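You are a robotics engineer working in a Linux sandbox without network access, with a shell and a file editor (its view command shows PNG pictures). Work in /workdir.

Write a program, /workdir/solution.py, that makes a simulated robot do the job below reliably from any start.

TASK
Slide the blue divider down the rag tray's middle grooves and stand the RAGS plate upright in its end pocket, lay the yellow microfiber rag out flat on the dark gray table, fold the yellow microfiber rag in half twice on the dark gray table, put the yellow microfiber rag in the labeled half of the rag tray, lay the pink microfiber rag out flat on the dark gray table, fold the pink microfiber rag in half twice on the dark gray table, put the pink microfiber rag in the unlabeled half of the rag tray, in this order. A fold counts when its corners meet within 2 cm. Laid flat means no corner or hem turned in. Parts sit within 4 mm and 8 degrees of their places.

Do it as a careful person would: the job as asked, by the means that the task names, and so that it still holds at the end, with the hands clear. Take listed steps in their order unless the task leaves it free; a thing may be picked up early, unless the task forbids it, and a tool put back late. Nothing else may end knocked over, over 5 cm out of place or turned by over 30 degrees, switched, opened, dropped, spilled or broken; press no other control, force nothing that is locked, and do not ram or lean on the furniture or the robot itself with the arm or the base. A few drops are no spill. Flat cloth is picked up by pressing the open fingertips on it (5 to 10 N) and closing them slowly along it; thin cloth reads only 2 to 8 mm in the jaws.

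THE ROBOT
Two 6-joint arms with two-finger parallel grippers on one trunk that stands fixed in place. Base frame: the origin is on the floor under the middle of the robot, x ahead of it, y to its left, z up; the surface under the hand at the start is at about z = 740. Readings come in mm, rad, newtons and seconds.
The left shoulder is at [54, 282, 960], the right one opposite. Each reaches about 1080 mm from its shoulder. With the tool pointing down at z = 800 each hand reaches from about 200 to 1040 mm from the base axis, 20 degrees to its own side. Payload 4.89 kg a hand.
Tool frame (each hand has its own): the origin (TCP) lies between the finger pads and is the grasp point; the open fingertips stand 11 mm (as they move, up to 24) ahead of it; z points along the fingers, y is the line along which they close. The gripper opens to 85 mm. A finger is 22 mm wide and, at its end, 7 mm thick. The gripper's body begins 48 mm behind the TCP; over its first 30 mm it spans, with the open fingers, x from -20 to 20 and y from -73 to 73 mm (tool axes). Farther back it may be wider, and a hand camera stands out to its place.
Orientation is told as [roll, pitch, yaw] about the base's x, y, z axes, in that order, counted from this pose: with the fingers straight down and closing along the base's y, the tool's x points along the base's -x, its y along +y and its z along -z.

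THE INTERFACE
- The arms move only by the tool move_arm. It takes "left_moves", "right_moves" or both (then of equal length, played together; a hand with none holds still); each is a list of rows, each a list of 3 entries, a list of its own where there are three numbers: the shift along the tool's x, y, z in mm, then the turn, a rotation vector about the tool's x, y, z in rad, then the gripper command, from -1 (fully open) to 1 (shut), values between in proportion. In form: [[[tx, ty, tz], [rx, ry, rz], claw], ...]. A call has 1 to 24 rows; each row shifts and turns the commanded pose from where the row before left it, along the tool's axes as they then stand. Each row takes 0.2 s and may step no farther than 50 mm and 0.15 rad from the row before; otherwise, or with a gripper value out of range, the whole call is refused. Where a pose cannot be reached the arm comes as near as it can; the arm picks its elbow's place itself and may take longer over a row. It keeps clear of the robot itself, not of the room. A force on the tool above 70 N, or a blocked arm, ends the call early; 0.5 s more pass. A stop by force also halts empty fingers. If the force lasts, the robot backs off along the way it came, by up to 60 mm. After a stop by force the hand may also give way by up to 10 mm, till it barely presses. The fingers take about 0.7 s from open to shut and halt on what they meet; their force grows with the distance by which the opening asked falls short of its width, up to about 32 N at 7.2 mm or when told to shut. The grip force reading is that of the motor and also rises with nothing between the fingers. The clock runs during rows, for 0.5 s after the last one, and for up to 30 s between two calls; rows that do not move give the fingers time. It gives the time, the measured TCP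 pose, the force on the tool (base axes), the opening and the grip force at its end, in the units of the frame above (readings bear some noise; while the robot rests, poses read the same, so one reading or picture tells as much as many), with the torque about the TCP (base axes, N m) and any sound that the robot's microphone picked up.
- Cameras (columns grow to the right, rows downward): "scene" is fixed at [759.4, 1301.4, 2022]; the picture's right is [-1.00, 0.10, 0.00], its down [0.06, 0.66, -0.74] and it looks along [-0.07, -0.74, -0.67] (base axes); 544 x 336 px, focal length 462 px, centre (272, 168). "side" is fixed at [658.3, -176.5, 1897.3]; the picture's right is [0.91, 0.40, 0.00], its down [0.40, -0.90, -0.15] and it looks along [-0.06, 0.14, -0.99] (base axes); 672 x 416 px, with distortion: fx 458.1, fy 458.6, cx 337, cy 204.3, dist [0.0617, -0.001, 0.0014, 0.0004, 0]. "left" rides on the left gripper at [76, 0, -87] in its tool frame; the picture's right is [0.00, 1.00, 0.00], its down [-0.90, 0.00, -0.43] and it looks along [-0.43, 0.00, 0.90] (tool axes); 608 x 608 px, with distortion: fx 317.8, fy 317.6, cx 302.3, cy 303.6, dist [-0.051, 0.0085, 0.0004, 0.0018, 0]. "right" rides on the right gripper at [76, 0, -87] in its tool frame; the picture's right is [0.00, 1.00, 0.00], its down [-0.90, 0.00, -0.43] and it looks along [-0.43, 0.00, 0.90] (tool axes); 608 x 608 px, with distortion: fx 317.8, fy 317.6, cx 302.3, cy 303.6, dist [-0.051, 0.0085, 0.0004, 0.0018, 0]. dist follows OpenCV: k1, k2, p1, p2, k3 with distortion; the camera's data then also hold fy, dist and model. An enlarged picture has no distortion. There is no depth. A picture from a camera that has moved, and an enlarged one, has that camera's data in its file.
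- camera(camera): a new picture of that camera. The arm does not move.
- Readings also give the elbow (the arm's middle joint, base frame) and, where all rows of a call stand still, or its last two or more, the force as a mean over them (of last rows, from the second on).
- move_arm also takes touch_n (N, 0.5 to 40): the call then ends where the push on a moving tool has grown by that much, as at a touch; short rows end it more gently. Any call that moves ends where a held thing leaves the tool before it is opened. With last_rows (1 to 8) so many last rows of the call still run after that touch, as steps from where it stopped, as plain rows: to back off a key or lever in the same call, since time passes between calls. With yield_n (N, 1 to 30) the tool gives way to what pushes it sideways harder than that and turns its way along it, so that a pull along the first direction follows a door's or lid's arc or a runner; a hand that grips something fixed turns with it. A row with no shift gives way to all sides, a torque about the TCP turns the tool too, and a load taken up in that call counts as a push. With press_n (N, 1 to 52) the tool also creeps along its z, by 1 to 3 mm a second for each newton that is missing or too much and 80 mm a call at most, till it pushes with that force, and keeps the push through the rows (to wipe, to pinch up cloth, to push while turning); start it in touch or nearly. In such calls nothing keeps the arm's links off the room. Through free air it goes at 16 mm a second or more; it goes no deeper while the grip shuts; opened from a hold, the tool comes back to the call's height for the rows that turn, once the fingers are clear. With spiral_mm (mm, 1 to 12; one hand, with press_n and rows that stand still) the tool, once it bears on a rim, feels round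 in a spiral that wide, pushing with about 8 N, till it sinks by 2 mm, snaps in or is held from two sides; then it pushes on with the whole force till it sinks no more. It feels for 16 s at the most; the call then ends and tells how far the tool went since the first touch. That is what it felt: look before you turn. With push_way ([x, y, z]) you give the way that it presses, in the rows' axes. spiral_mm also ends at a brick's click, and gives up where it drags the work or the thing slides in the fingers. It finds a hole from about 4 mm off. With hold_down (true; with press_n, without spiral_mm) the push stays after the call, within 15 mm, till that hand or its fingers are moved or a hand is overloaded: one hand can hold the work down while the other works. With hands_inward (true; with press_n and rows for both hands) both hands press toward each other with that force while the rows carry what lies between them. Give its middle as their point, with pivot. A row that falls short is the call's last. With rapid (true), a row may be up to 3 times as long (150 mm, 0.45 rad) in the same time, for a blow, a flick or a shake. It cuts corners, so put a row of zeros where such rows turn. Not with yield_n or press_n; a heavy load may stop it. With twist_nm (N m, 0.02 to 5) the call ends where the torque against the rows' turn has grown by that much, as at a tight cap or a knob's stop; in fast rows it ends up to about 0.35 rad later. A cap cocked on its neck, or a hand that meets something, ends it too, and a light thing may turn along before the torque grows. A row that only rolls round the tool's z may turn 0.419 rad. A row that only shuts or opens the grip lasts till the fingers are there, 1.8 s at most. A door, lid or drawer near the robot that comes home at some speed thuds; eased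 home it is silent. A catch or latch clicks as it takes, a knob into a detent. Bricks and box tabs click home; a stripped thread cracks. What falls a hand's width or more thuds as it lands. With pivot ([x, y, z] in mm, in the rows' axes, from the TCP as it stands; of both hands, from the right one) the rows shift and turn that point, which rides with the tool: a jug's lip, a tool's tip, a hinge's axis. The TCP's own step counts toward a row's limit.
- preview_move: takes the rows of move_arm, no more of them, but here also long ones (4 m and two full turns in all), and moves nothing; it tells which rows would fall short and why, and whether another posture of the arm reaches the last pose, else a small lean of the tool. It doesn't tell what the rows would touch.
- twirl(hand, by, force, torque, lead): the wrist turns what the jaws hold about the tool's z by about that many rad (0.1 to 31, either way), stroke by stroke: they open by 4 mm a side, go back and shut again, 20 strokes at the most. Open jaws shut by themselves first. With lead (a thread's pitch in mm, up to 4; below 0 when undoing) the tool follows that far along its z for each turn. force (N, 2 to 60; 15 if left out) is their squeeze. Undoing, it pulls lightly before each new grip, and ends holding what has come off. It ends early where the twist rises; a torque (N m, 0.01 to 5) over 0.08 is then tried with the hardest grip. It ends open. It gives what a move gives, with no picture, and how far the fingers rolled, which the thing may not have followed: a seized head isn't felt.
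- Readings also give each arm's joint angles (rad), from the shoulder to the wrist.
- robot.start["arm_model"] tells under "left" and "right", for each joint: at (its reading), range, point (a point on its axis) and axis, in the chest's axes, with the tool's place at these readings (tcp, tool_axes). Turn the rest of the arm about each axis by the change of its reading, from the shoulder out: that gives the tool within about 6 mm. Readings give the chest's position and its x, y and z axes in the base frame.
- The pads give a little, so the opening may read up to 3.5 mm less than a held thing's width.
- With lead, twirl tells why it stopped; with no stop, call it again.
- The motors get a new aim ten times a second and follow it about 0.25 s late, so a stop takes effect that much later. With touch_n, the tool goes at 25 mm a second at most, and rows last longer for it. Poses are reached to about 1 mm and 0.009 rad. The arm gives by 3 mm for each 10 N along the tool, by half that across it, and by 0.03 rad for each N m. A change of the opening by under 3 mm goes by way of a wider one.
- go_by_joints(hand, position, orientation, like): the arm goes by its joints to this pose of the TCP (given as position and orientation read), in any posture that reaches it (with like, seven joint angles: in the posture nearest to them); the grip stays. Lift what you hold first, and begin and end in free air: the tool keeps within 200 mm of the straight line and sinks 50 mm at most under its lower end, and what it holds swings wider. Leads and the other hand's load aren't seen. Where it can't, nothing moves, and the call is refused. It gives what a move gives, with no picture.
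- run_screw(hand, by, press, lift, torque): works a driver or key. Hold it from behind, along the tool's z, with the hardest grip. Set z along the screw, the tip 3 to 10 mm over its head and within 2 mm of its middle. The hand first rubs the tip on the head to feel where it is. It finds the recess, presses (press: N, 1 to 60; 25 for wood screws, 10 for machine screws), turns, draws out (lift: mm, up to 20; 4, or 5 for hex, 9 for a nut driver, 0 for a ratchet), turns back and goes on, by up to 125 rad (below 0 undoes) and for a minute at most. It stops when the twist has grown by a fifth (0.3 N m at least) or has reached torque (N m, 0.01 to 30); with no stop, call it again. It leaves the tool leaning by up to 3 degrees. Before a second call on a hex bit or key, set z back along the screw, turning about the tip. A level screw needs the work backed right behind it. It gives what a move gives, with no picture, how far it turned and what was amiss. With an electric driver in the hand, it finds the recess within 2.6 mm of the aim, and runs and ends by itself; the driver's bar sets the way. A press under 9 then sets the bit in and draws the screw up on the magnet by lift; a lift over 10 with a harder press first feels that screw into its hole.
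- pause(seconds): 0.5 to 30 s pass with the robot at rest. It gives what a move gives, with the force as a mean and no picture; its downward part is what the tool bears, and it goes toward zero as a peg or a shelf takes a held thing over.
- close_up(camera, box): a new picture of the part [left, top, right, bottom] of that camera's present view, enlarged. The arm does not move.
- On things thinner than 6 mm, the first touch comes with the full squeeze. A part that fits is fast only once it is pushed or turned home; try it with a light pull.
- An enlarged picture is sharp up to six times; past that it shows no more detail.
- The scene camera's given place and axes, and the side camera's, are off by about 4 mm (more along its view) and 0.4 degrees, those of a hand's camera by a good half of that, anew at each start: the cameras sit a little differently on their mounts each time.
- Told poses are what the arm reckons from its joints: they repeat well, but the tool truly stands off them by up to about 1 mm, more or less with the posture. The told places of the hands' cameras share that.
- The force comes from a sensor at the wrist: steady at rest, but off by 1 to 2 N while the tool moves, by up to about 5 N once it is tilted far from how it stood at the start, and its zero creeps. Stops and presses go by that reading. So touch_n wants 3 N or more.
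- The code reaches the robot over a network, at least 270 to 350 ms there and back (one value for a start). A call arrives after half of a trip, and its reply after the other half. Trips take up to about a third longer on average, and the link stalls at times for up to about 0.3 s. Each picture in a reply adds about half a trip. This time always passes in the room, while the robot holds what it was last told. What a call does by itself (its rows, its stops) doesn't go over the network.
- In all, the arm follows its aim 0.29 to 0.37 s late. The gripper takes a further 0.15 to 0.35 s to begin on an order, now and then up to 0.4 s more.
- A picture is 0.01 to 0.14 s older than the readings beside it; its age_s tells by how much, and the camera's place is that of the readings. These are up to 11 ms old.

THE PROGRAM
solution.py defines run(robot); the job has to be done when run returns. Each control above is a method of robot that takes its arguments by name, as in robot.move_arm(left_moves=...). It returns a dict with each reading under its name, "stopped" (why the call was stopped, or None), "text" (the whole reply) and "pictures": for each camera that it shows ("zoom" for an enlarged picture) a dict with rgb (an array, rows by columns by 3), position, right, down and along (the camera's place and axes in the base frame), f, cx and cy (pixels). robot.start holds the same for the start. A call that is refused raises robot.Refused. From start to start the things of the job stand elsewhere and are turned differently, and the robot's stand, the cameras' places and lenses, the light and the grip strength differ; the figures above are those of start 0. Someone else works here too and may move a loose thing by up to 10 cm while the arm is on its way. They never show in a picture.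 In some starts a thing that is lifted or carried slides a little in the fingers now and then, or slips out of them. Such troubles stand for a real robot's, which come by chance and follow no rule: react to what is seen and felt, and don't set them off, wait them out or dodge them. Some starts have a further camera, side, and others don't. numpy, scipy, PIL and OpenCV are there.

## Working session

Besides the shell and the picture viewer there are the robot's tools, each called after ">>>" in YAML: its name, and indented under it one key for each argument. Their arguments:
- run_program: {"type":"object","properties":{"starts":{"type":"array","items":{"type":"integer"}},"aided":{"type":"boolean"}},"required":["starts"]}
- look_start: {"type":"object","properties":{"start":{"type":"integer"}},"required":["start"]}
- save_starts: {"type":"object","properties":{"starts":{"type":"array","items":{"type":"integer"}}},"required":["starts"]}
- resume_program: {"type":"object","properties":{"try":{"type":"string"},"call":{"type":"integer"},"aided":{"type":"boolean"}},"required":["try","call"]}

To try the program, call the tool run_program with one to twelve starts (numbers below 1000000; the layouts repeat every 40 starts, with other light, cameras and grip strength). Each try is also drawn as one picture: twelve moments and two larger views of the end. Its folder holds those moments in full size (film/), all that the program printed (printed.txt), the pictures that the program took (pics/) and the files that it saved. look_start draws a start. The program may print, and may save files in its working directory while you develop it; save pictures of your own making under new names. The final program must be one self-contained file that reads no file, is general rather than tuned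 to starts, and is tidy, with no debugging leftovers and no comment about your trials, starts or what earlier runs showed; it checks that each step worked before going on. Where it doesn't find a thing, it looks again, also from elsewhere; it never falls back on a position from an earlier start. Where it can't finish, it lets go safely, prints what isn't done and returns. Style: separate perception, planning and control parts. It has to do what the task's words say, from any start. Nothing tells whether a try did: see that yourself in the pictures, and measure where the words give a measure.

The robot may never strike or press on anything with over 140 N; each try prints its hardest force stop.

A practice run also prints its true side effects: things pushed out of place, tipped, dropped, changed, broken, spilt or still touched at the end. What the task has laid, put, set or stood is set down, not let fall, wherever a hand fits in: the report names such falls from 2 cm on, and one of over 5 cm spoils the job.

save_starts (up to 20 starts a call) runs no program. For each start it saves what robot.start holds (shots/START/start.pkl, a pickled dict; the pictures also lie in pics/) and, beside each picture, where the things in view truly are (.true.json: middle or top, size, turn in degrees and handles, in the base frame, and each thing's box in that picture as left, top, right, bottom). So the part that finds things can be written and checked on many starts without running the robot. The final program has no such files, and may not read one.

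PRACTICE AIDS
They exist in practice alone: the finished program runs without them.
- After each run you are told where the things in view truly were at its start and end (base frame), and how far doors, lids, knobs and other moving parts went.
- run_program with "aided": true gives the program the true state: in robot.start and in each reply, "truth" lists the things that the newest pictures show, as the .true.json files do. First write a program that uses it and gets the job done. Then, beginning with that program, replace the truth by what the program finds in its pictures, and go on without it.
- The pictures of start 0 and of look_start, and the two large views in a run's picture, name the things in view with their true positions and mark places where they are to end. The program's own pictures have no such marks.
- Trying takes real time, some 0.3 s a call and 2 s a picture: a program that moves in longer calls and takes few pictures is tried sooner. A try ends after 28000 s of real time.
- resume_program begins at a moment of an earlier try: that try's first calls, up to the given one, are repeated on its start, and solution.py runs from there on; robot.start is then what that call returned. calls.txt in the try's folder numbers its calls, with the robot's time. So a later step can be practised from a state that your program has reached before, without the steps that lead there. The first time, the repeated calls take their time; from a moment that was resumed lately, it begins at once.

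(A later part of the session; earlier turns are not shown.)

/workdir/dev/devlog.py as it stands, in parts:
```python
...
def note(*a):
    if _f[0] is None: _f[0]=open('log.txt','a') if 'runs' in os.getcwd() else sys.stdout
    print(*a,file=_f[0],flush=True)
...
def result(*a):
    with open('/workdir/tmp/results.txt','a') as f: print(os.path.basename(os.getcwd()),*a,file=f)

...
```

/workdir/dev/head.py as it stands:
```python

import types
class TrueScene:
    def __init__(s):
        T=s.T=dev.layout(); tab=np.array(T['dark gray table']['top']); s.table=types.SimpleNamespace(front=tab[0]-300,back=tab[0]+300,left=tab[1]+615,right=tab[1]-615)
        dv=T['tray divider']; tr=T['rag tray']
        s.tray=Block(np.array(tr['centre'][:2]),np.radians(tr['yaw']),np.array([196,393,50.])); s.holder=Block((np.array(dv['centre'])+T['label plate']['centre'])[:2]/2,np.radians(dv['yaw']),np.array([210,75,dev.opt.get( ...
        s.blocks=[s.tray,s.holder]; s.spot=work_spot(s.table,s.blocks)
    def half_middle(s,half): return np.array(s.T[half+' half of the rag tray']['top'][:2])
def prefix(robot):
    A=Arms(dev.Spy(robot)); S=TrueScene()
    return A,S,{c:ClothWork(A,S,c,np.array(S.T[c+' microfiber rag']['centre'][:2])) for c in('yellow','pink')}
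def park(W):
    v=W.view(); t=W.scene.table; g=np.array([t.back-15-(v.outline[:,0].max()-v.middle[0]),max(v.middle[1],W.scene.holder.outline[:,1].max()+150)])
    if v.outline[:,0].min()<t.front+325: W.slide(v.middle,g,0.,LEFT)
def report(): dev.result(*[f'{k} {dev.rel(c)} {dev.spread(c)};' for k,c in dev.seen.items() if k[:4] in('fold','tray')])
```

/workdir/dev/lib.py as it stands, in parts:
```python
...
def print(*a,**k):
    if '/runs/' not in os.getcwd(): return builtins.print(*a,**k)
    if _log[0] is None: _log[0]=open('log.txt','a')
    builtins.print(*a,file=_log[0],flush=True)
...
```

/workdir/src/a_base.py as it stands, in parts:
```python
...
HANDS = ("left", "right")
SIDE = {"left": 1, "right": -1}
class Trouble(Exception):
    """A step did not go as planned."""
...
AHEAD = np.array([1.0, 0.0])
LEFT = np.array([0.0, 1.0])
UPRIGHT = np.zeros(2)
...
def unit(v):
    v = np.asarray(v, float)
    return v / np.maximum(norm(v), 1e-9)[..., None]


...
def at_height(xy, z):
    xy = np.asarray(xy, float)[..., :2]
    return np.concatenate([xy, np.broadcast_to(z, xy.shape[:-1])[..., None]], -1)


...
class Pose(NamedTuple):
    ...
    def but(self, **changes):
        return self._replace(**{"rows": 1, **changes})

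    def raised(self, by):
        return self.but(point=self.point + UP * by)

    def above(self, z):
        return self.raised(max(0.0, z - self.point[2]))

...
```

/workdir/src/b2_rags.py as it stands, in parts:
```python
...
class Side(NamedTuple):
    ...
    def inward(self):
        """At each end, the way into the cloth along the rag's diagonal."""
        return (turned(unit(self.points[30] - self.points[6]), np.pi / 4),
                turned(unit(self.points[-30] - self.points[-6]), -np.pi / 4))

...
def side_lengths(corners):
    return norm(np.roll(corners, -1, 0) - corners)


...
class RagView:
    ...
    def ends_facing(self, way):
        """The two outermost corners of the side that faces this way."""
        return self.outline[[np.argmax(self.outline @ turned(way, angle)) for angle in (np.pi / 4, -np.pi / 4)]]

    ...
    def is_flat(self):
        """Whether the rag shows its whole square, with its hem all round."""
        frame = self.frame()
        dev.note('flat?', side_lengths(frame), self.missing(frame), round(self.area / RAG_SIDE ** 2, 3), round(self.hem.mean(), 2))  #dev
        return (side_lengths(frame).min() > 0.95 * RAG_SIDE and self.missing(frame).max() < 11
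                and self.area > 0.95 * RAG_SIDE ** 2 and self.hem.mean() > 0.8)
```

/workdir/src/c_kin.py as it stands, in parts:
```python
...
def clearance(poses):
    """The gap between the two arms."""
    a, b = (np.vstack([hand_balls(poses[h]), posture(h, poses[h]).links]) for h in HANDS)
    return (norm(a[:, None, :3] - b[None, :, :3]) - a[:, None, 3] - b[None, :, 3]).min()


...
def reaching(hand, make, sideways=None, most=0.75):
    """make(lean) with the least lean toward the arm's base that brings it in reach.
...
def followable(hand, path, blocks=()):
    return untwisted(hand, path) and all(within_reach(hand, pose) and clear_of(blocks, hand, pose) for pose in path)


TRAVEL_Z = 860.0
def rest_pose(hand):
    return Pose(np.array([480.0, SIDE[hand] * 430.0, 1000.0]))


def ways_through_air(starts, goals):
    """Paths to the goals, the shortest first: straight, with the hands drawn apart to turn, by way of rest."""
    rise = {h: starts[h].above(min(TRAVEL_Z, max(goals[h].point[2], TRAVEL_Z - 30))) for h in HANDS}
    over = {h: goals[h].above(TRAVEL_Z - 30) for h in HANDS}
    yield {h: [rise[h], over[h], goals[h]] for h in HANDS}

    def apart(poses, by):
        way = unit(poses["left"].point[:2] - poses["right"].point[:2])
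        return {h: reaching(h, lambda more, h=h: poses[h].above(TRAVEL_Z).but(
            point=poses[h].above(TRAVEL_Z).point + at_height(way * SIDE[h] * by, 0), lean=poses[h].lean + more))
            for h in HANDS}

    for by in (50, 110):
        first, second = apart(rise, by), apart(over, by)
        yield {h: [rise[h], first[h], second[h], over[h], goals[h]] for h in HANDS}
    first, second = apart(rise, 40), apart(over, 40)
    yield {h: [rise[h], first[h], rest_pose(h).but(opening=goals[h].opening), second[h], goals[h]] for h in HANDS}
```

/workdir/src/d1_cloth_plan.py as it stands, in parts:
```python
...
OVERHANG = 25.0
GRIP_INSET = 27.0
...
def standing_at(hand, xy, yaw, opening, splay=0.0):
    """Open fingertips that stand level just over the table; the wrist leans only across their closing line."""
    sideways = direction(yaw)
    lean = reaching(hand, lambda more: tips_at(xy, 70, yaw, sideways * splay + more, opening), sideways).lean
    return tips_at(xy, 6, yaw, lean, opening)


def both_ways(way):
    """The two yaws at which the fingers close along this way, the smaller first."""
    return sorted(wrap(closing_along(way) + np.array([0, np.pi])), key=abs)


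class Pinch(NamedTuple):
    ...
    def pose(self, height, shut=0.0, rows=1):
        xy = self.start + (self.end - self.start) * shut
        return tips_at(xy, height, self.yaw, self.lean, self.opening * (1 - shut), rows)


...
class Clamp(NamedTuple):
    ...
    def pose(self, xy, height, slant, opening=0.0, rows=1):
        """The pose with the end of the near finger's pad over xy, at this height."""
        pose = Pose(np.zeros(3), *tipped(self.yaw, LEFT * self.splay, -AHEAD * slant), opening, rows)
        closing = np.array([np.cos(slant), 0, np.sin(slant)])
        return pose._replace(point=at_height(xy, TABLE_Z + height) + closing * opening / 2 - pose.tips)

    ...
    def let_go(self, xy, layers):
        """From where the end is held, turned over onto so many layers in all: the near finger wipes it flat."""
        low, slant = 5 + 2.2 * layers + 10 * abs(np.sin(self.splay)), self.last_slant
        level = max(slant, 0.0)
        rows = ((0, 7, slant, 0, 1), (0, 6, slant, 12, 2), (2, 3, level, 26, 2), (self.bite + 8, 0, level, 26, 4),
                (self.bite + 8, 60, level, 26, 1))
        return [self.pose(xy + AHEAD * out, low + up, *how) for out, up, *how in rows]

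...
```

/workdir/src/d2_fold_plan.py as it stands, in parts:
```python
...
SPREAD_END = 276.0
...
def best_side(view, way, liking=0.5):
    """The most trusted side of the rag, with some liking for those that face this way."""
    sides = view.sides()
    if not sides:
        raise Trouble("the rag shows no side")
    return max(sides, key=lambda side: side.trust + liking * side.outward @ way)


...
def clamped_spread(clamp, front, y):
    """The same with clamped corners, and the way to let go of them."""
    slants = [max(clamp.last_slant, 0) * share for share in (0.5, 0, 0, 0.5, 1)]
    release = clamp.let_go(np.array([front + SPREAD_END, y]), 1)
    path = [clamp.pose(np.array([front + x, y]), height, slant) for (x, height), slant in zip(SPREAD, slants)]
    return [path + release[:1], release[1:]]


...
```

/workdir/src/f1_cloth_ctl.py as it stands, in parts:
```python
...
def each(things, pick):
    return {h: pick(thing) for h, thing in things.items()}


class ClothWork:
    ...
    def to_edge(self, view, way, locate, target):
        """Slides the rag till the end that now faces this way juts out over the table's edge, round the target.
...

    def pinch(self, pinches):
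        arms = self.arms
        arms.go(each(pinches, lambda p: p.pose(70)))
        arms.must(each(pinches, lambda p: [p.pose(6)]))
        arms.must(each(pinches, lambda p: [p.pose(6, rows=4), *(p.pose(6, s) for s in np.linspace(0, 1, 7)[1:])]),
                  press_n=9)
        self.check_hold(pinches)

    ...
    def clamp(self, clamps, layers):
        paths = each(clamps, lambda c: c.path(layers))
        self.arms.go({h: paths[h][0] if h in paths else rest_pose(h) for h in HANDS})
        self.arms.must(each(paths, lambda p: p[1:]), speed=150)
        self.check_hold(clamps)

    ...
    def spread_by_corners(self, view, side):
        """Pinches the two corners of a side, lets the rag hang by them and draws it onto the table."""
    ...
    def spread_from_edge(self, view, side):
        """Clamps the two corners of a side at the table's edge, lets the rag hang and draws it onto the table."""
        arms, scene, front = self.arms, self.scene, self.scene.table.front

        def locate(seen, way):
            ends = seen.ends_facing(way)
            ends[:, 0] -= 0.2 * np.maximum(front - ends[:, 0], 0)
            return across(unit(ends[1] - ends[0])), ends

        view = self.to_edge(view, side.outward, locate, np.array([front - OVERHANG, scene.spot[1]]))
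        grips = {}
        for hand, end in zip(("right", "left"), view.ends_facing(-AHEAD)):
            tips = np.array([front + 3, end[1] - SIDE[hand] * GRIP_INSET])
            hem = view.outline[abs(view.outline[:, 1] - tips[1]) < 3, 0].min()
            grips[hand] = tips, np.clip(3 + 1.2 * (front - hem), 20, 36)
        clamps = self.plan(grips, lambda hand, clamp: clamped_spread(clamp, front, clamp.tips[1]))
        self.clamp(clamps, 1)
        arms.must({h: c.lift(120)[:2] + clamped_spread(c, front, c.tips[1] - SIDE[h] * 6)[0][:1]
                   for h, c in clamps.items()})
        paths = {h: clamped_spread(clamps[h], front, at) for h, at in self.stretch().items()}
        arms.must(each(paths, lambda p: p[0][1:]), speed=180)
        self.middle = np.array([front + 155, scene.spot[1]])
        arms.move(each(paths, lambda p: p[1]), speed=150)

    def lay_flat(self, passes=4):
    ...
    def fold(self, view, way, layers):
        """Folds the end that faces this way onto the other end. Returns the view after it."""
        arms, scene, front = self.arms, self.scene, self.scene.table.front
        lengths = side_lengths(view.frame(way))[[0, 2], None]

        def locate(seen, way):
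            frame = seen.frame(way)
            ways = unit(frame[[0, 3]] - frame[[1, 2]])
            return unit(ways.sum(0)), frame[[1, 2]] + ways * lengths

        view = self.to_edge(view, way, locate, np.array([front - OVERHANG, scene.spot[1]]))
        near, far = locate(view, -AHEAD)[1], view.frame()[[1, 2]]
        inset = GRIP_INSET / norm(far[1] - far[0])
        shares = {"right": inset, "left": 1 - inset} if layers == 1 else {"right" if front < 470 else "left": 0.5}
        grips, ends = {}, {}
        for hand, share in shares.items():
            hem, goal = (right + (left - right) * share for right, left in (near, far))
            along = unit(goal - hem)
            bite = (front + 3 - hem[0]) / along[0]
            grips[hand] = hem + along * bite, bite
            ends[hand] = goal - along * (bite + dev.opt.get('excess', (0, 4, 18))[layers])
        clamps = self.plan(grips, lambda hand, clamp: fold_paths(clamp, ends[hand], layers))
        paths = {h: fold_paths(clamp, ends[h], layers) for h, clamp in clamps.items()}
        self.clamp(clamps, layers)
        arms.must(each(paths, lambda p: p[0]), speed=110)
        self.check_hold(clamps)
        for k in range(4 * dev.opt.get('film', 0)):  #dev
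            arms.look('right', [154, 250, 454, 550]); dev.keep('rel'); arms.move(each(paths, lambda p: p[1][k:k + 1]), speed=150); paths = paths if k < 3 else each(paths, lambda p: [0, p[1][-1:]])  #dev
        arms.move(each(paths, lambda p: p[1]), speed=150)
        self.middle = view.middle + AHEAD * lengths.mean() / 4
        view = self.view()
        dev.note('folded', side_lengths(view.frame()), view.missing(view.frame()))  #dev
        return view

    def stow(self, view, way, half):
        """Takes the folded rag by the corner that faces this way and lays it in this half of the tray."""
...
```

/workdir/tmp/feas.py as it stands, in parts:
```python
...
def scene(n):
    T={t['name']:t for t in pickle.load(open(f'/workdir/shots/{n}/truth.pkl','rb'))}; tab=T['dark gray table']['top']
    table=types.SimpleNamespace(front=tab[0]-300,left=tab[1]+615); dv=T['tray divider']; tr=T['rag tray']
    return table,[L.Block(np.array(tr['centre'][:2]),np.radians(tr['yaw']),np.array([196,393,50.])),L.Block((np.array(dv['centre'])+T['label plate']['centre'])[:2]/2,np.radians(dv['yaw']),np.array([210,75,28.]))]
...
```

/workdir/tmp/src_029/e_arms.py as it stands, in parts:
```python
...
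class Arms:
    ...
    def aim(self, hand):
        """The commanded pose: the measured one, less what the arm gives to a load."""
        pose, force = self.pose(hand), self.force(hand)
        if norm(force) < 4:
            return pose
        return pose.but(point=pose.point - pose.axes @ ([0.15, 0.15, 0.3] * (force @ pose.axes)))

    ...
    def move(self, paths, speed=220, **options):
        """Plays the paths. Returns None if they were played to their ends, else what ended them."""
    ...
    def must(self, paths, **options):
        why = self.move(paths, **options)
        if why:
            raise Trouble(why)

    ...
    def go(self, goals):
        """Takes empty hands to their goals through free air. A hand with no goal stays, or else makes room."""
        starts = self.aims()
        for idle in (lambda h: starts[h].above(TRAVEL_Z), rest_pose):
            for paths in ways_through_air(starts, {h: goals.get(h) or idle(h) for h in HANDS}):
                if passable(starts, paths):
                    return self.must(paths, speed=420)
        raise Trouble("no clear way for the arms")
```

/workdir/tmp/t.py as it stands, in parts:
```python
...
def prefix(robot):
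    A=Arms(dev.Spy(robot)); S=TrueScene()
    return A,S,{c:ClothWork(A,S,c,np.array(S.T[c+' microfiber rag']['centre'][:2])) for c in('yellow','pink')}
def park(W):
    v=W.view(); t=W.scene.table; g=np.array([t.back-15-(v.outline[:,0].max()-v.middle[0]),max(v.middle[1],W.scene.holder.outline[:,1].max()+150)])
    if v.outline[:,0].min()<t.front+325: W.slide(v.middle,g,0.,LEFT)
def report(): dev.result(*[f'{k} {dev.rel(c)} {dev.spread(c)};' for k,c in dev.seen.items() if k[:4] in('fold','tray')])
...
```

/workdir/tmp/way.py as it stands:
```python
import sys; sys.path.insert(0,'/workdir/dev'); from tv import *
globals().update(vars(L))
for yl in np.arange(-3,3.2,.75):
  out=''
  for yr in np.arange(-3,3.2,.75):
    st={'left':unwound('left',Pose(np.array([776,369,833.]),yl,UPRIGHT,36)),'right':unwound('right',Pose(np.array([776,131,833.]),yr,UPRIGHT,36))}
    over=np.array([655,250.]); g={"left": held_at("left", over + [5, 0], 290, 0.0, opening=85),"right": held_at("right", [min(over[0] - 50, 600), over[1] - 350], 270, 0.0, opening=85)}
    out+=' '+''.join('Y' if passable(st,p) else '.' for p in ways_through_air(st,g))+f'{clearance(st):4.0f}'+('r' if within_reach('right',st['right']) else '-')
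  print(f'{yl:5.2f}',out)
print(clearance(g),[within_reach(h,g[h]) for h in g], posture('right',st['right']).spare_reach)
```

```bash
cd /workdir; cat > tmp/ed.py <<'EOF'
def sub(f,a,b):
    s=open(f).read(); assert a in s,(f,a); open(f,'w').write(s.replace(a,b,1))
def between(f,a,b,new):
    s=open(f).read(); i=s.index(a); j=s.index(b,i) if b else len(s); open(f,'w').write(s[:i]+new+s[j:])
EOF
python3 - <<'EOF'
import sys; sys.path.insert(0,'tmp'); from ed import *
between('src/c_kin.py','def ways_through_air',None,'''def aloft(hand, pose, z=TRAVEL_Z, shift=UPRIGHT):
    """The pose, shifted and raised to z at least, and leant as far as it takes to stay in reach."""
    moved = pose.but(point=pose.point + at_height(shift, 0)).above(z)
    return reaching(hand, lambda more: moved.but(lean=pose.lean + more))


def ways_through_air(starts, goals):
    """Paths to the goals, the shortest first: straight, with the hands drawn apart to turn, by way of rest."""
    rise = {h: aloft(h, starts[h], np.clip(goals[h].point[2], TRAVEL_Z - 30, TRAVEL_Z)) for h in HANDS}
    over = {h: aloft(h, goals[h], TRAVEL_Z - 30) for h in HANDS}
    yield {h: [rise[h], over[h], goals[h]] for h in HANDS}

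    def apart(poses, by):
        way = unit(poses["left"].point[:2] - poses["right"].point[:2])
        return {h: aloft(h, poses[h], shift=way * SIDE[h] * by) for h in HANDS}

    for by in (50, 110):
        first, second = apart(rise, by), apart(over, by)
        yield {h: [rise[h], first[h], second[h], over[h], goals[h]] for h in HANDS}
    first, second = apart(rise, 40), apart(over, 40)
    yield {h: [rise[h], first[h], rest_pose(h).but(opening=goals[h].opening), second[h], goals[h]] for h in HANDS}
''')
sub('src/e_arms.py','lambda h: starts[h].above(TRAVEL_Z)','lambda h: aloft(h, starts[h])')
# one locate for sides
between('src/f1_cloth_ctl.py','    def pinch(self','    def pinch(self','''    def side_to_edge(self, view, way):
        """Slides the side that faces this way out over the table's edge. Returns its corners and the far ones."""
        lengths = side_lengths(view.frame(way))[[0, 2], None]

        def locate(seen, way):
            frame = seen.frame(way)
            ways = unit(frame[[0, 3]] - frame[[1, 2]])
            return unit(ways.sum(0)), frame[[1, 2]] + ways * lengths

        view = self.to_edge(view, way, locate, np.array([self.scene.table.front - OVERHANG, self.scene.spot[1]]))
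        return locate(view, -AHEAD)[1], view.frame()[[1, 2]], view

    def stroke(self, corner, inward):
        """One hand holds the rag down, and the other smooths a corner from within."""
        arms = self.arms
        plan = plan_stroke(corner, inward, self.scene.blocks)
        if plan is None:
            raise Trouble("the rag's corner is out of reach")
        (holder, hold), (hand, path) = plan
        arms.go({holder: hold.raised(70), hand: path[0].raised(70)})
        arms.must({holder: [hold], hand: path[:1]})
        arms.must({holder: [hold.but(rows=5)]}, press_n=14, hold_down=True)
        arms.must({hand: [path[0].but(rows=5)]}, press_n=3)
        sunk = arms.aim(hand).point[2] - path[0].point[2]
        arms.move({hand: [path[1].raised(sunk)]}, speed=45, press_n=3)
        arms.rise(HANDS, 70)

''')
between('src/f1_cloth_ctl.py','''
        def locate(seen, way):
            ends = seen.ends_facing(way)''','''        clamps = self.plan(grips, lambda hand, clamp: clamped_spread''','''        near, far, view = self.side_to_edge(view, side.outward)
        if dev.opt.get('iron'):  #dev
            for c in far: self.stroke(c, unit(near.mean(0) / 2 + far.mean(0) / 2 - c))  #dev
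            view = self.view()  #dev
        grips = {h: (np.array([front + 3, end[1] - SIDE[h] * GRIP_INSET]), np.clip(front + 3 - end[0], 20, 36))
                 for h, end in zip(("right", "left"), near)}
''')
between('src/f1_cloth_ctl.py','''        lengths = side_lengths(view.frame(way))[[0, 2], None]

        def locate(seen, way):
            frame = seen.frame(way)
            ways = unit(frame[[0, 3]] - frame[[1, 2]])
            return unit(ways.sum(0)), frame[[1, 2]] + ways * lengths

        view = self.to_edge(view, way, locate, np.array([front - OVERHANG, scene''','''        inset = GRIP''','''        near, far, view = self.side_to_edge(view, way)
''')
sub('src/f1_cloth_ctl.py','self.middle = view.middle + AHEAD * lengths.mean() / 4','self.middle = (near.mean(0) + 3 * far.mean(0)) / 4')
sub('src/f1_cloth_ctl.py','''        arms, scene, front = self.arms, self.scene, self.scene.table.front
        near, far, view = self.side_to_edge(view, way)''','''        arms, front = self.arms, self.scene.table.front
        near, far, view = self.side_to_edge(view, way)''')
between('src/f1_cloth_ctl.py',"        for k in range(4 * dev.opt","        arms.move(each(paths, lambda p: p[1]), speed=150)\n        self.middle = (near",'')
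open('src/d1_cloth_plan.py','a').write('''

def plan_stroke(corner, inward, blocks):
    """A hand with its pose that holds the rag, and a hand with its path that strokes out over this corner."""
    for hand, holder in (HANDS if inward[1] < 0 else HANDS[::-1], HANDS[::-1] if inward[1] < 0 else HANDS):
        for depth, line, yaw in itertools.product((200, 260), both_ways(LEFT) + both_ways(AHEAD), both_ways(inward)):
            hold = standing_at(holder, corner + inward * depth, line, 40)
            path = [standing_at(hand, corner + inward * at, yaw, 0) for at in (62, -12)]
            if (followable(hand, path, blocks) and followable(holder, [hold], blocks)
                    and clearance({hand: path[0], holder: hold}) > 15):
                return (holder, hold), (hand, path)
    return None
''')
sub('src/d2_fold_plan.py','''    release = clamp.let_go(np.array([front + SPREAD_END, y]), 1)''','''    release = clamp.let_go(np.array([front + SPREAD_END + dev.opt.get('more', 20), y]), 1)''')
EOF
cat > dev/t_b.py <<'EOF'
def run(robot):
    A,S,WW=prefix(robot); W=WW['yellow']; dev.opt['iron']=dev.var%2
    try:
        park(WW['pink'])
        v=W.view(); W.spread_by_corners(v,best_side(v,AHEAD,.1))
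        v=W.view(); v.is_flat(); W.spread_from_edge(v,best_side(v,-AHEAD))
        v=W.view(); v.is_flat()
        v=W.fold(v,-AHEAD,1); dev.seen['fold1']=dev.seen['fold_Y']; v=W.fold(v,LEFT,2); W.stow(v,unit([1,1]),'labeled')
    except Trouble as e: dev.note('TROUBLE',e); dev.result('TROUBLE',e)
    report()
EOF
sed -i 's/    if v.outline\[:,0\].min()<t.front+325/    if v.outline[:,0].min()<t.front+350/' dev/head.py
cat dev/head.py dev/t_b.py > tmp/t.py; python3 build.py tmp/t.py; python3 tmp/way.py | head -3; : > tmp/results.txt
cat > tmp/st.py <<'EOF'
import sys; sys.path.insert(0,'/workdir/dev'); from tv import *
globals().update(vars(L))
for f in (350,400,450,500,550):
  for y in (40,150,250):
    print(f,y,[ (lambda p:p and p[1][0][0])(plan_stroke(np.array([f+cx,y+cy]),unit([150-cx,-cy]),())) for cx in(10,280) for cy in(-147,147)],end='; ')
  print()
EOF
python3 tmp/st.py; sed -n '/def spread_from_edge/,/def stow/p' src/f1_cloth_ctl.py
```

```text
1106 lines
-3.00  .... 109r ....  90r ....  69r .... 104r .... 108r .... 114r .... 114r .... 114r .... 108r
-2.25  YYYY 114r YYYY 100r YYYY  84r YYYY 114r YYYY 114r YYYY 114r YYYY 114r YYYY 114r YYYY 114r
-1.50  YYYY 114r YYYY 107r YYYY  84r YYYY 114r YYYY 114r YYYY 114r YYYY 114r YYYY 114r YYYY 114r
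350 40 ['r', 'l', 'r', 'l']; 350 150 ['r', 'l', 'r', 'l']; 350 250 ['r', 'l', 'r', 'l']; 
400 40 ['r', 'l', 'r', 'l']; 400 150 ['r', 'l', 'r', 'l']; 400 250 ['r', 'l', 'r', 'l']; 
450 40 ['r', 'l', 'r', 'l']; 450 150 ['r', 'l', 'r', 'l']; 450 250 ['r', 'l', 'r', 'l']; 
500 40 ['r', 'l', 'r', 'l']; 500 150 ['r', 'l', 'r', 'l']; 500 250 ['r', 'l', 'r', 'l']; 
550 40 ['r', 'l', 'r', 'l']; 550 150 ['r', 'l', 'r', 'l']; 550 250 ['r', 'l', 'r', 'l']; 
    def spread_from_edge(self, view, side):
        """Clamps the two corners of a side at the table's edge, lets the rag hang and draws it onto the table."""
        arms, scene, front = self.arms, self.scene, self.scene.table.front
        near, far, view = self.side_to_edge(view, side.outward)
        if dev.opt.get('iron'):  #dev
            for c in far: self.stroke(c, unit(near.mean(0) / 2 + far.mean(0) / 2 - c))  #dev
            view = self.view()  #dev
        grips = {h: (np.array([front + 3, end[1] - SIDE[h] * GRIP_INSET]), np.clip(front + 3 - end[0], 20, 36))
                 for h, end in zip(("right", "left"), near)}
        clamps = self.plan(grips, lambda hand, clamp: clamped_spread(clamp, front, clamp.tips[1]))
        self.clamp(clamps, 1)
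        arms.must({h: c.lift(120)[:2] + clamped_spread(c, front, c.tips[1] - SIDE[h] * 6)[0][:1]
                   for h, c in clamps.items()})
        paths = {h: clamped_spread(clamps[h], front, at) for h, at in self.stretch().items()}
        arms.must(each(paths, lambda p: p[0][1:]), speed=180)
        self.middle = np.array([front + 155, scene.spot[1]])
        arms.move(each(paths, lambda p: p[1]), speed=150)

    def lay_flat(self, passes=4):
        for _ in range(passes):
            view = self.view()
            if view.is_flat():
                return view
            side = best_side(view, -AHEAD)
            if view.area > 0.55 * RAG_SIDE ** 2 and side.bulge < 40 and norm(side.chord) > 220:
                self.spread_from_edge(view, side)
            else:
                self.spread_by_corners(view, best_side(view, AHEAD, 0.1))
        raise Trouble("the rag does not come to lie flat")

    def fold(self, view, way, layers):
        """Folds the end that faces this way onto the other end. Returns the view after it."""
        arms, front = self.arms, self.scene.table.front
        near, far, view = self.side_to_edge(view, way)
        inset = GRIP_INSET / norm(far[1] - far[0])
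        shares = {"right": inset, "left": 1 - inset} if layers == 1 else {"right" if front < 470 else "left": 0.5}
        grips, ends = {}, {}
        for hand, share in shares.items():
            hem, goal = (right + (left - right) * share for right, left in (near, far))
            along = unit(goal - hem)
            bite = (front + 3 - hem[0]) / along[0]
            grips[hand] = hem + along * bite, bite
            ends[hand] = goal - along * (bite + dev.opt.get('excess', (0, 4, 18))[layers])
        clamps = self.plan(grips, lambda hand, clamp: fold_paths(clamp, ends[hand], layers))
        paths = {h: fold_paths(clamp, ends[h], layers) for h, clamp in clamps.items()}
        self.clamp(clamps, layers)
        arms.must(each(paths, lambda p: p[0]), speed=110)
        self.check_hold(clamps)
        arms.move(each(paths, lambda p: p[1]), speed=150)
        self.middle = (near.mean(0) + 3 * far.mean(0)) / 4
        view = self.view()
        dev.note('folded', side_lengths(view.frame()), view.missing(view.frame()))  #dev
        return view

    def stow(self, view, way, half):
```

>>> run_program:
  starts: [0,2,3,6,7,9,40,42,43,46,47,49]
  aided: true

```text
start 0: the program ran to its end; ended at 212 s after 94 calls; force stops 0; side effects: none; picture: runs/034_start0/film.png
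truly, at the start (base frame, mm): rag tray middle [617.0, -273.0, 765.0], turned -9.0 degrees; tray divider middle [838.0, 7.0, 775.0], turned -99.0 degrees; label plate middle [794.0, 13.0, 775.0], turned -99.0 degrees; yellow microfiber rag middle [556.0, 321.0, 761.0], its own corners [[596.0, 382.0, 741.0], [510.0, 313.0, 748.0], [464.0, 215.0, 741.0], [642.0, 342.0, 744.0]], 31% lying open; dark gray table top [700.0, -5.0, 740.0], turned -90.0 degrees; labeled half of the rag tray top [602.0, -363.0, 743.0], turned -9.0 degrees; pink microfiber rag middle [807.0, 263.0, 764.0], its own corners [[825.0, 380.0, 741.0], [810.0, 277.0, 741.0], [911.0, 203.0, 761.0], [759.0, 257.0, 741.0]], 27% lying open; unlabeled half of the rag tray top [634.0, -174.0, 743.0], turned -9.0 degrees; divider holder middle [816.0, 10.0, 754.0], turned -99.0 degrees
truly, at the end (base frame, mm): rag tray middle [617.0, -273.0, 765.0], turned -9.0 degrees; tray divider middle [838.0, 7.0, 775.0], turned -99.0 degrees; label plate middle [794.0, 13.0, 775.0], turned -99.0 degrees; yellow microfiber rag middle [589.0, -375.0, 748.0], its own corners [[522.0, -425.0, 763.0], [511.0, -439.0, 745.0], [509.0, -436.0, 746.0], [517.0, -428.0, 753.0]], 27% lying open; dark gray table top [700.0, -5.0, 740.0], turned -90.0 degrees; labeled half of the rag tray top [602.0, -363.0, 743.0], turned -9.0 degrees; pink microfiber rag middle [868.0, 263.0, 755.0], its own corners [[899.0, 391.0, 741.0], [872.0, 276.0, 741.0], [972.0, 191.0, 741.0], [763.0, 236.0, 741.0]], 30% lying open; unlabeled half of the rag tray top [634.0, -174.0, 743.0], turned -9.0 degrees

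start 2: the program ran to its end; ended at 224 s after 105 calls; force stops 0; side effects: none; picture: runs/034_start2/film.png
truly, at the start (base frame, mm): rag tray middle [715.0, -385.0, 765.0], turned -33.0 degrees; tray divider middle [869.0, -21.0, 775.0], turned -83.0 degrees; label plate middle [825.0, -26.0, 775.0], turned -83.0 degrees; yellow microfiber rag middle [539.0, 327.0, 760.0], its own corners [[536.0, 416.0, 741.0], [493.0, 324.0, 741.0], [516.0, 176.0, 741.0], [589.0, 387.0, 742.0]], 30% lying open; dark gray table top [700.0, -5.0, 740.0], turned -90.0 degrees; labeled half of the rag tray top [665.0, -462.0, 743.0], turned -33.0 degrees; pink microfiber rag middle [835.0, 343.0, 762.0], its own corners [[784.0, 451.0, 741.0], [821.0, 342.0, 741.0], [956.0, 310.0, 745.0], [775.0, 317.0, 741.0]], 24% lying open; unlabeled half of the rag tray top [769.0, -300.0, 743.0], turned -33.0 degrees
truly, at the end (base frame, mm): rag tray middle [715.0, -385.0, 765.0], turned -33.0 degrees; tray divider middle [869.0, -21.0, 775.0], turned -83.0 degrees; label plate middle [825.0, -26.0, 775.0], turned -83.0 degrees; yellow microfiber rag middle [650.0, -465.0, 749.0], its own corners [[566.0, -491.0, 761.0], [556.0, -476.0, 745.0], [553.0, -486.0, 746.0], [561.0, -488.0, 755.0]], 26% lying open; dark gray table top [700.0, -5.0, 740.0], turned -90.0 degrees; labeled half of the rag tray top [665.0, -462.0, 743.0], turned -33.0 degrees; pink microfiber rag middle [835.0, 343.0, 762.0], its own corners [[784.0, 451.0, 741.0], [821.0, 342.0, 741.0], [956.0, 310.0, 745.0], [775.0, 317.0, 741.0]], 24% lying open; unlabeled half of the rag tray top [769.0, -300.0, 743.0], turned -33.0 degrees

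start 3: the program ran to its end; ended at 37 s after 15 calls; force stops 0; side effects: yellow rag is still touched; picture: runs/034_start3/film.png
truly, at the start (base frame, mm): rag tray middle [766.0, -413.0, 765.0], turned 83.0 degrees; tray divider middle [908.0, -7.0, 775.0], turned -86.0 degrees; label plate middle [864.0, -10.0, 775.0], turned -86.0 degrees; yellow microfiber rag middle [617.0, 240.0, 758.0], its own corners [[654.0, 318.0, 741.0], [562.0, 261.0, 741.0], [574.0, 95.0, 741.0], [688.0, 288.0, 741.0]], 31% lying open; dark gray table top [800.0, -55.0, 740.0], turned -90.0 degrees; labeled half of the rag tray top [856.0, -424.0, 743.0], turned 83.0 degrees; pink microfiber rag middle [847.0, 234.0, 764.0], its own corners [[825.0, 339.0, 741.0], [861.0, 236.0, 741.0], [950.0, 196.0, 741.0], [761.0, 220.0, 741.0]], 23% lying open; unlabeled half of the rag tray top [666.0, -400.0, 743.0], turned 83.0 degrees; divider holder middle [886.0, -8.0, 754.0], turned -86.0 degrees
truly, at the end (base frame, mm): rag tray middle [766.0, -413.0, 765.0], turned 83.0 degrees; tray divider middle [908.0, -7.0, 775.0], turned -86.0 degrees; label plate middle [864.0, -10.0, 775.0], turned -86.0 degrees; yellow microfiber rag middle [592.0, 287.0, 839.0], its own corners [[588.0, 343.0, 768.0], [592.0, 277.0, 741.0], [592.0, 199.0, 785.0], [593.0, 300.0, 986.0]], 16% lying open; dark gray table top [800.0, -55.0, 740.0], turned -90.0 degrees; labeled half of the rag tray top [856.0, -424.0, 743.0], turned 83.0 degrees; pink microfiber rag middle [979.0, 245.0, 755.0], its own corners [[935.0, 367.0, 741.0], [974.0, 250.0, 741.0], [1082.0, 206.0, 741.0], [882.0, 213.0, 742.0]], 28% lying open; unlabeled half of the rag tray top [666.0, -400.0,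 743.0], turned 83.0 degrees; divider holder middle [886.0, -8.0, 754.0], turned -86.0 degrees

start 6: the program ran to its end; ended at 202 s after 95 calls; force stops 0; side effects: none; picture: runs/034_start6/film.png
truly, at the start (base frame, mm): rag tray middle [792.0, -442.0, 765.0], turned -18.0 degrees; tray divider middle [850.0, -96.0, 775.0], turned -122.0 degrees; label plate middle [813.0, -73.0, 775.0], turned -122.0 degrees; yellow microfiber rag middle [725.0, 274.0, 767.0], its own corners [[769.0, 344.0, 741.0], [685.0, 264.0, 746.0], [668.0, 153.0, 741.0], [768.0, 310.0, 741.0]], 26% lying open; dark gray table top [850.0, -55.0, 740.0], turned -90.0 degrees; labeled half of the rag tray top [764.0, -529.0, 743.0], turned -18.0 degrees; pink microfiber rag middle [923.0, 236.0, 764.0], its own corners [[948.0, 333.0, 741.0], [936.0, 232.0, 741.0], [1002.0, 152.0, 741.0], [837.0, 180.0, 743.0]], 23% lying open; unlabeled half of the rag tray top [822.0, -346.0, 743.0], turned -18.0 degrees; divider holder middle [832.0, -84.0, 754.0], turned -122.0 degrees
truly, at the end (base frame, mm): rag tray middle [792.0, -442.0, 765.0], turned -18.0 degrees; tray divider middle [850.0, -96.0, 775.0], turned -122.0 degrees; label plate middle [813.0, -73.0, 775.0], turned -122.0 degrees; yellow microfiber rag middle [751.0, -539.0, 749.0], its own corners [[672.0, -581.0, 761.0], [667.0, -588.0, 752.0], [664.0, -586.0, 753.0], [685.0, -572.0, 762.0]], 27% lying open; dark gray table top [850.0, -55.0, 740.0], turned -90.0 degrees; labeled half of the rag tray top [764.0, -529.0, 743.0], turned -18.0 degrees; pink microfiber rag middle [1047.0, 239.0, 754.0], its own corners [[1020.0, 331.0, 741.0], [1061.0, 232.0, 741.0], [1119.0, 144.0, 741.0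], [954.0, 185.0, 742.0]], 24% lying open; unlabeled half of the rag tray top [822.0, -346.0, 743.0], turned -18.0 degrees

start 7: the program ran to its end; ended at 107 s after 61 calls; force stops 0; side effects: none; picture: runs/034_start7/film.png
truly, at the start (base frame, mm): rag tray middle [670.0, -326.0, 765.0], turned -56.0 degrees; tray divider middle [763.0, -8.0, 775.0], turned -95.0 degrees; label plate middle [720.0, -4.0, 775.0], turned -95.0 degrees; yellow microfiber rag middle [534.0, 355.0, 759.0], its own corners [[542.0, 440.0, 741.0], [491.0, 356.0, 741.0], [503.0, 211.0, 741.0], [614.0, 416.0, 743.0]], 32% lying open; dark gray table top [650.0, 45.0, 740.0], turned -90.0 degrees; labeled half of the rag tray top [594.0, -377.0, 743.0], turned -56.0 degrees; pink microfiber rag middle [739.0, 392.0, 760.0], its own corners [[748.0, 521.0, 741.0], [730.0, 417.0, 741.0], [839.0, 326.0, 767.0], [669.0, 376.0, 741.0]], 28% lying open; unlabeled half of the rag tray top [753.0, -270.0, 743.0], turned -56.0 degrees; divider holder middle [741.0, -6.0, 754.0], turned -95.0 degrees
truly, at the end (base frame, mm): rag tray middle [670.0, -326.0, 765.0], turned -56.0 degrees; tray divider middle [763.0, -8.0, 775.0], turned -95.0 degrees; label plate middle [720.0, -4.0, 775.0], turned -95.0 degrees; yellow microfiber rag middle [469.0, 280.0, 739.0], its own corners [[330.0, 427.0, 717.0], [348.0, 139.0, 717.0], [612.0, 143.0, 741.0], [609.0, 417.0, 746.0]], 92% lying open; dark gray table top [650.0, 45.0, 740.0], turned -90.0 degrees; labeled half of the rag tray top [594.0, -377.0, 743.0], turned -56.0 degrees; pink microfiber rag middle [818.0, 389.0, 751.0], its own corners [[832.0, 530.0, 741.0], [805.0, 414.0, 741.0], [916.0, 317.0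, 752.0], [722.0, 332.0, 742.0]], 30% lying open; unlabeled half of the rag tray top [753.0, -270.0, 743.0], turned -56.0 degrees; divider holder middle [741.0, -6.0, 754.0], turned -95.0 degrees

start 9: the program ran to its end; ended at 204 s after 93 calls; force stops 0; side effects: none; picture: runs/034_start9/film.png
truly, at the start (base frame, mm): rag tray middle [669.0, -468.0, 765.0], turned -10.0 degrees; tray divider middle [738.0, -119.0, 775.0], turned -75.0 degrees; label plate middle [695.0, -131.0, 775.0], turned -75.0 degrees; yellow microfiber rag middle [529.0, 298.0, 756.0], its own corners [[520.0, 374.0, 741.0], [487.0, 282.0, 741.0], [580.0, 147.0, 741.0], [563.0, 379.0, 742.0]], 33% lying open; dark gray table top [650.0, -55.0, 740.0], turned -90.0 degrees; labeled half of the rag tray top [654.0, -558.0, 743.0], turned -10.0 degrees; pink microfiber rag middle [746.0, 198.0, 762.0], its own corners [[785.0, 298.0, 741.0], [743.0, 197.0, 741.0], [828.0, 130.0, 741.0], [640.0, 183.0, 743.0]], 26% lying open; unlabeled half of the rag tray top [685.0, -369.0, 743.0], turned -10.0 degrees; divider holder middle [717.0, -125.0, 754.0], turned -75.0 degrees
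truly, at the end (base frame, mm): rag tray middle [669.0, -468.0, 765.0], turned -10.0 degrees; tray divider middle [738.0, -119.0, 775.0], turned -75.0 degrees; label plate middle [695.0, -131.0, 775.0], turned -75.0 degrees; yellow microfiber rag middle [638.0, -567.0, 749.0], its own corners [[578.0, -628.0, 766.0], [560.0, -626.0, 745.0], [564.0, -636.0, 755.0], [576.0, -622.0, 751.0]], 27% lying open; dark gray table top [650.0, -55.0, 740.0], turned -90.0 degrees; labeled half of the rag tray top [654.0, -558.0, 743.0], turned -10.0 degrees; pink microfiber rag middle [849.0, 197.0, 755.0], its own corners [[873.0, 322.0, 741.0], [848.0, 194.0, 741.0], [930.0, 123.0, 744.0], [734.0, 181.0, 743.0]], 30% lying open; unlabeled half of the rag tray top [685.0, -369.0, 743.0], turned -10.0 degrees

start 40: the program ran to its end; ended at 103 s after 55 calls; force stops 0; side effects: none; picture: runs/034_start40/film.png
truly, at the start (base frame, mm): rag tray middle [617.0, -273.0, 765.0], turned -9.0 degrees; tray divider middle [838.0, 7.0, 775.0], turned -99.0 degrees; label plate middle [794.0, 13.0, 775.0], turned -99.0 degrees; yellow microfiber rag middle [556.0, 321.0, 761.0], its own corners [[596.0, 382.0, 741.0], [510.0, 313.0, 748.0], [464.0, 215.0, 741.0], [642.0, 342.0, 744.0]], 31% lying open; dark gray table top [700.0, -5.0, 740.0], turned -90.0 degrees; labeled half of the rag tray top [602.0, -363.0, 743.0], turned -9.0 degrees; pink microfiber rag middle [807.0, 263.0, 764.0], its own corners [[825.0, 380.0, 741.0], [810.0, 277.0, 741.0], [911.0, 203.0, 761.0], [759.0, 257.0, 741.0]], 27% lying open; unlabeled half of the rag tray top [634.0, -174.0, 743.0], turned -9.0 degrees
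truly, at the end (base frame, mm): rag tray middle [617.0, -273.0, 765.0], turned -9.0 degrees; tray divider middle [838.0, 7.0, 775.0], turned -99.0 degrees; label plate middle [794.0, 13.0, 775.0], turned -99.0 degrees; yellow microfiber rag middle [566.0, 164.0, 747.0], its own corners [[435.0, 289.0, 750.0], [474.0, 92.0, 741.0], [682.0, 14.0, 741.0], [699.0, 282.0, 741.0]], 75% lying open; dark gray table top [700.0, -5.0, 740.0], turned -90.0 degrees; labeled half of the rag tray top [602.0, -363.0, 743.0], turned -9.0 degrees; pink microfiber rag middle [866.0, 266.0, 755.0], its own corners [[891.0, 398.0, 741.0], [871.0, 275.0, 741.0], [968.0, 196.0, 741.0], [764.0, 248.0, 741.0]], 29% lying open; unlabeled half of the rag tray top [634.0, -174.0, 743.0], turned -9.0 degrees; divider holder middle [816.0, 10.0, 754.0], turned -99.0 degrees

start 42: the program ran to its end; ended at 91 s after 56 calls; force stops 0; side effects: none; picture: runs/034_start42/film.png
truly, at the start (base frame, mm): rag tray middle [715.0, -385.0, 765.0], turned -33.0 degrees; tray divider middle [869.0, -21.0, 775.0], turned -83.0 degrees; label plate middle [825.0, -26.0, 775.0], turned -83.0 degrees; yellow microfiber rag middle [539.0, 327.0, 760.0], its own corners [[536.0, 416.0, 741.0], [493.0, 324.0, 741.0], [516.0, 176.0, 741.0], [589.0, 387.0, 742.0]], 30% lying open; dark gray table top [700.0, -5.0, 740.0], turned -90.0 degrees; labeled half of the rag tray top [665.0, -462.0, 743.0], turned -33.0 degrees; pink microfiber rag middle [835.0, 343.0, 762.0], its own corners [[784.0, 451.0, 741.0], [821.0, 342.0, 741.0], [956.0, 310.0, 745.0], [775.0, 317.0, 741.0]], 24% lying open; unlabeled half of the rag tray top [769.0, -300.0, 743.0], turned -33.0 degrees
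truly, at the end (base frame, mm): rag tray middle [715.0, -385.0, 765.0], turned -33.0 degrees; tray divider middle [869.0, -21.0, 775.0], turned -83.0 degrees; label plate middle [825.0, -26.0, 775.0], turned -83.0 degrees; yellow microfiber rag middle [524.0, 39.0, 740.0], its own corners [[379.0, 185.0, 721.0], [390.0, -104.0, 728.0], [667.0, -100.0, 741.0], [664.0, 178.0, 741.0]], 95% lying open; dark gray table top [700.0, -5.0, 740.0], turned -90.0 degrees; labeled half of the rag tray top [665.0, -462.0, 743.0], turned -33.0 degrees; pink microfiber rag middle [835.0, 343.0, 762.0], its own corners [[784.0, 451.0, 741.0], [821.0, 342.0, 741.0], [956.0, 310.0, 745.0], [775.0, 317.0, 741.0]], 24% lying open; unlabeled half of the rag tray top [769.0, -300.0, 743.0], turned -33.0 degrees; divider holder middle [847.0, -24.0, 754.0], turned -83.0 degrees

start 43: the program ran to its end; ended at 112 s after 54 calls; force stops 0; side effects: none; picture: runs/034_start43/film.png
truly, at the start (base frame, mm): rag tray middle [766.0, -413.0, 765.0], turned 83.0 degrees; tray divider middle [908.0, -7.0, 775.0], turned -86.0 degrees; label plate middle [864.0, -10.0, 775.0], turned -86.0 degrees; yellow microfiber rag middle [617.0, 240.0, 758.0], its own corners [[654.0, 318.0, 741.0], [562.0, 261.0, 741.0], [574.0, 95.0, 741.0], [688.0, 288.0, 741.0]], 31% lying open; dark gray table top [800.0, -55.0, 740.0], turned -90.0 degrees; labeled half of the rag tray top [856.0, -424.0, 743.0], turned 83.0 degrees; pink microfiber rag middle [847.0, 234.0, 764.0], its own corners [[825.0, 339.0, 741.0], [861.0, 236.0, 741.0], [950.0, 196.0, 741.0], [761.0, 220.0, 741.0]], 23% lying open; unlabeled half of the rag tray top [666.0, -400.0, 743.0], turned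 83.0 degrees; divider holder middle [886.0, -8.0, 754.0], turned -86.0 degrees
truly, at the end (base frame, mm): rag tray middle [766.0, -413.0, 765.0], turned 83.0 degrees; tray divider middle [908.0, -7.0, 775.0], turned -86.0 degrees; label plate middle [864.0, -10.0, 775.0], turned -86.0 degrees; yellow microfiber rag middle [665.0, 213.0, 751.0], its own corners [[556.0, 221.0, 743.0], [645.0, 37.0, 741.0], [668.0, 146.0, 741.0], [709.0, 388.0, 747.0]], 48% lying open; dark gray table top [800.0, -55.0, 740.0], turned -90.0 degrees; labeled half of the rag tray top [856.0, -424.0, 743.0], turned 83.0 degrees; pink microfiber rag middle [972.0, 240.0, 755.0], its own corners [[933.0, 369.0, 741.0], [969.0, 247.0, 741.0], [1076.0, 205.0, 741.0], [875.0, 191.0, 743.0]], 29% lying open; unlabeled half of the rag tray top [666.0, -400.0, 743.0], turned 83.0 degrees; divider holder middle [886.0, -8.0, 754.0], turned -86.0 degrees

start 46: the program ran to its end; ended at 56 s after 29 calls; force stops 0; side effects: none; picture: runs/034_start46/film.png
truly, at the start (base frame, mm): rag tray middle [792.0, -442.0, 765.0], turned -18.0 degrees; tray divider middle [850.0, -96.0, 775.0], turned -122.0 degrees; label plate middle [813.0, -73.0, 775.0], turned -122.0 degrees; yellow microfiber rag middle [725.0, 274.0, 767.0], its own corners [[769.0, 344.0, 741.0], [685.0, 264.0, 746.0], [668.0, 153.0, 741.0], [768.0, 310.0, 741.0]], 26% lying open; dark gray table top [850.0, -55.0, 740.0], turned -90.0 degrees; labeled half of the rag tray top [764.0, -529.0, 743.0], turned -18.0 degrees; pink microfiber rag middle [923.0, 236.0, 764.0], its own corners [[948.0, 333.0, 741.0], [936.0, 232.0, 741.0], [1002.0, 152.0, 741.0], [837.0, 180.0, 743.0]], 23%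 lying open; unlabeled half of the rag tray top [822.0, -346.0, 743.0], turned -18.0 degrees; divider holder middle [832.0, -84.0, 754.0], turned -122.0 degrees
truly, at the end (base frame, mm): rag tray middle [792.0, -442.0, 765.0], turned -18.0 degrees; tray divider middle [850.0, -96.0, 775.0], turned -122.0 degrees; label plate middle [813.0, -73.0, 775.0], turned -122.0 degrees; yellow microfiber rag middle [678.0, 193.0, 741.0], its own corners [[529.0, 342.0, 738.0], [536.0, 46.0, 733.0], [822.0, 53.0, 741.0], [787.0, 296.0, 741.0]], 97% lying open; dark gray table top [850.0, -55.0, 740.0], turned -90.0 degrees; labeled half of the rag tray top [764.0, -529.0, 743.0], turned -18.0 degrees; pink microfiber rag middle [1040.0, 238.0, 755.0], its own corners [[1054.0, 352.0, 741.0], [1062.0, 233.0, 741.0], [1101.0, 137.0, 741.0], [944.0, 190.0, 743.0]], 25% lying open; unlabeled half of the rag tray top [822.0, -346.0, 743.0], turned -18.0 degrees; divider holder middle [832.0, -84.0, 754.0], turned -122.0 degrees

start 47: the program ran to its end; ended at 99 s after 51 calls; force stops 0; side effects: none; picture: runs/034_start47/film.png
truly, at the start (base frame, mm): rag tray middle [670.0, -326.0, 765.0], turned -56.0 degrees; tray divider middle [763.0, -8.0, 775.0], turned -95.0 degrees; label plate middle [720.0, -4.0, 775.0], turned -95.0 degrees; yellow microfiber rag middle [534.0, 355.0, 759.0], its own corners [[542.0, 440.0, 741.0], [491.0, 356.0, 741.0], [503.0, 211.0, 741.0], [614.0, 416.0, 743.0]], 32% lying open; dark gray table top [650.0, 45.0, 740.0], turned -90.0 degrees; labeled half of the rag tray top [594.0, -377.0, 743.0], turned -56.0 degrees; pink microfiber rag middle [739.0, 392.0, 760.0], its own corners [[748.0, 521.0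, 741.0], [730.0, 417.0, 741.0], [839.0, 326.0, 767.0], [669.0, 376.0, 741.0]], 28% lying open; unlabeled half of the rag tray top [753.0, -270.0, 743.0], turned -56.0 degrees; divider holder middle [741.0, -6.0, 754.0], turned -95.0 degrees
truly, at the end (base frame, mm): rag tray middle [670.0, -326.0, 765.0], turned -56.0 degrees; tray divider middle [763.0, -8.0, 775.0], turned -95.0 degrees; label plate middle [720.0, -4.0, 775.0], turned -95.0 degrees; yellow microfiber rag middle [479.0, 274.0, 741.0], its own corners [[327.0, 420.0, 733.0], [353.0, 129.0, 741.0], [631.0, 132.0, 741.0], [616.0, 404.0, 745.0]], 92% lying open; dark gray table top [650.0, 45.0, 740.0], turned -90.0 degrees; labeled half of the rag tray top [594.0, -377.0, 743.0], turned -56.0 degrees; pink microfiber rag middle [824.0, 389.0, 750.0], its own corners [[860.0, 528.0, 741.0], [813.0, 416.0, 741.0], [918.0, 319.0, 755.0], [726.0, 330.0, 742.0]], 31% lying open; unlabeled half of the rag tray top [753.0, -270.0, 743.0], turned -56.0 degrees; divider holder middle [741.0, -6.0, 754.0], turned -95.0 degrees

start 49: the program ran to its end; ended at 101 s after 57 calls; force stops 0; side effects: yellow rag is still touched; picture: runs/034_start49/film.png
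truly, at the start (base frame, mm): rag tray middle [669.0, -468.0, 765.0], turned -10.0 degrees; tray divider middle [738.0, -119.0, 775.0], turned -75.0 degrees; label plate middle [695.0, -131.0, 775.0], turned -75.0 degrees; yellow microfiber rag middle [529.0, 298.0, 756.0], its own corners [[520.0, 374.0, 741.0], [487.0, 282.0, 741.0], [580.0, 147.0, 741.0], [563.0, 379.0, 742.0]], 33% lying open; dark gray table top [650.0, -55.0, 740.0], turned -90.0 degrees; labeled half of the rag tray top [654.0, -558.0, 743.0], turned -10.0 degrees; pink microfiber rag middle [746.0, 198.0, 762.0], its own corners [[785.0, 298.0, 741.0], [743.0, 197.0, 741.0], [828.0, 130.0, 741.0], [640.0, 183.0, 743.0]], 26% lying open; unlabeled half of the rag tray top [685.0, -369.0, 743.0], turned -10.0 degrees; divider holder middle [717.0, -125.0, 754.0], turned -75.0 degrees
truly, at the end (base frame, mm): rag tray middle [669.0, -468.0, 765.0], turned -10.0 degrees; tray divider middle [738.0, -119.0, 775.0], turned -75.0 degrees; label plate middle [695.0, -131.0, 775.0], turned -75.0 degrees; yellow microfiber rag middle [401.0, -42.0, 750.0], its own corners [[379.0, 29.0, 741.0], [391.0, -37.0, 751.0], [495.0, 70.0, 746.0], [430.0, -17.0, 749.0]], 32% lying open; dark gray table top [650.0, -55.0, 740.0], turned -90.0 degrees; labeled half of the rag tray top [654.0, -558.0, 743.0], turned -10.0 degrees; pink microfiber rag middle [851.0, 196.0, 755.0], its own corners [[875.0, 322.0, 741.0], [850.0, 194.0, 741.0], [932.0, 121.0, 744.0], [735.0, 178.0, 743.0]], 29% lying open; unlabeled half of the rag tray top [685.0, -369.0, 743.0], turned -10.0 degrees; divider holder middle [717.0, -125.0, 754.0], turned -75.0 degrees
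```

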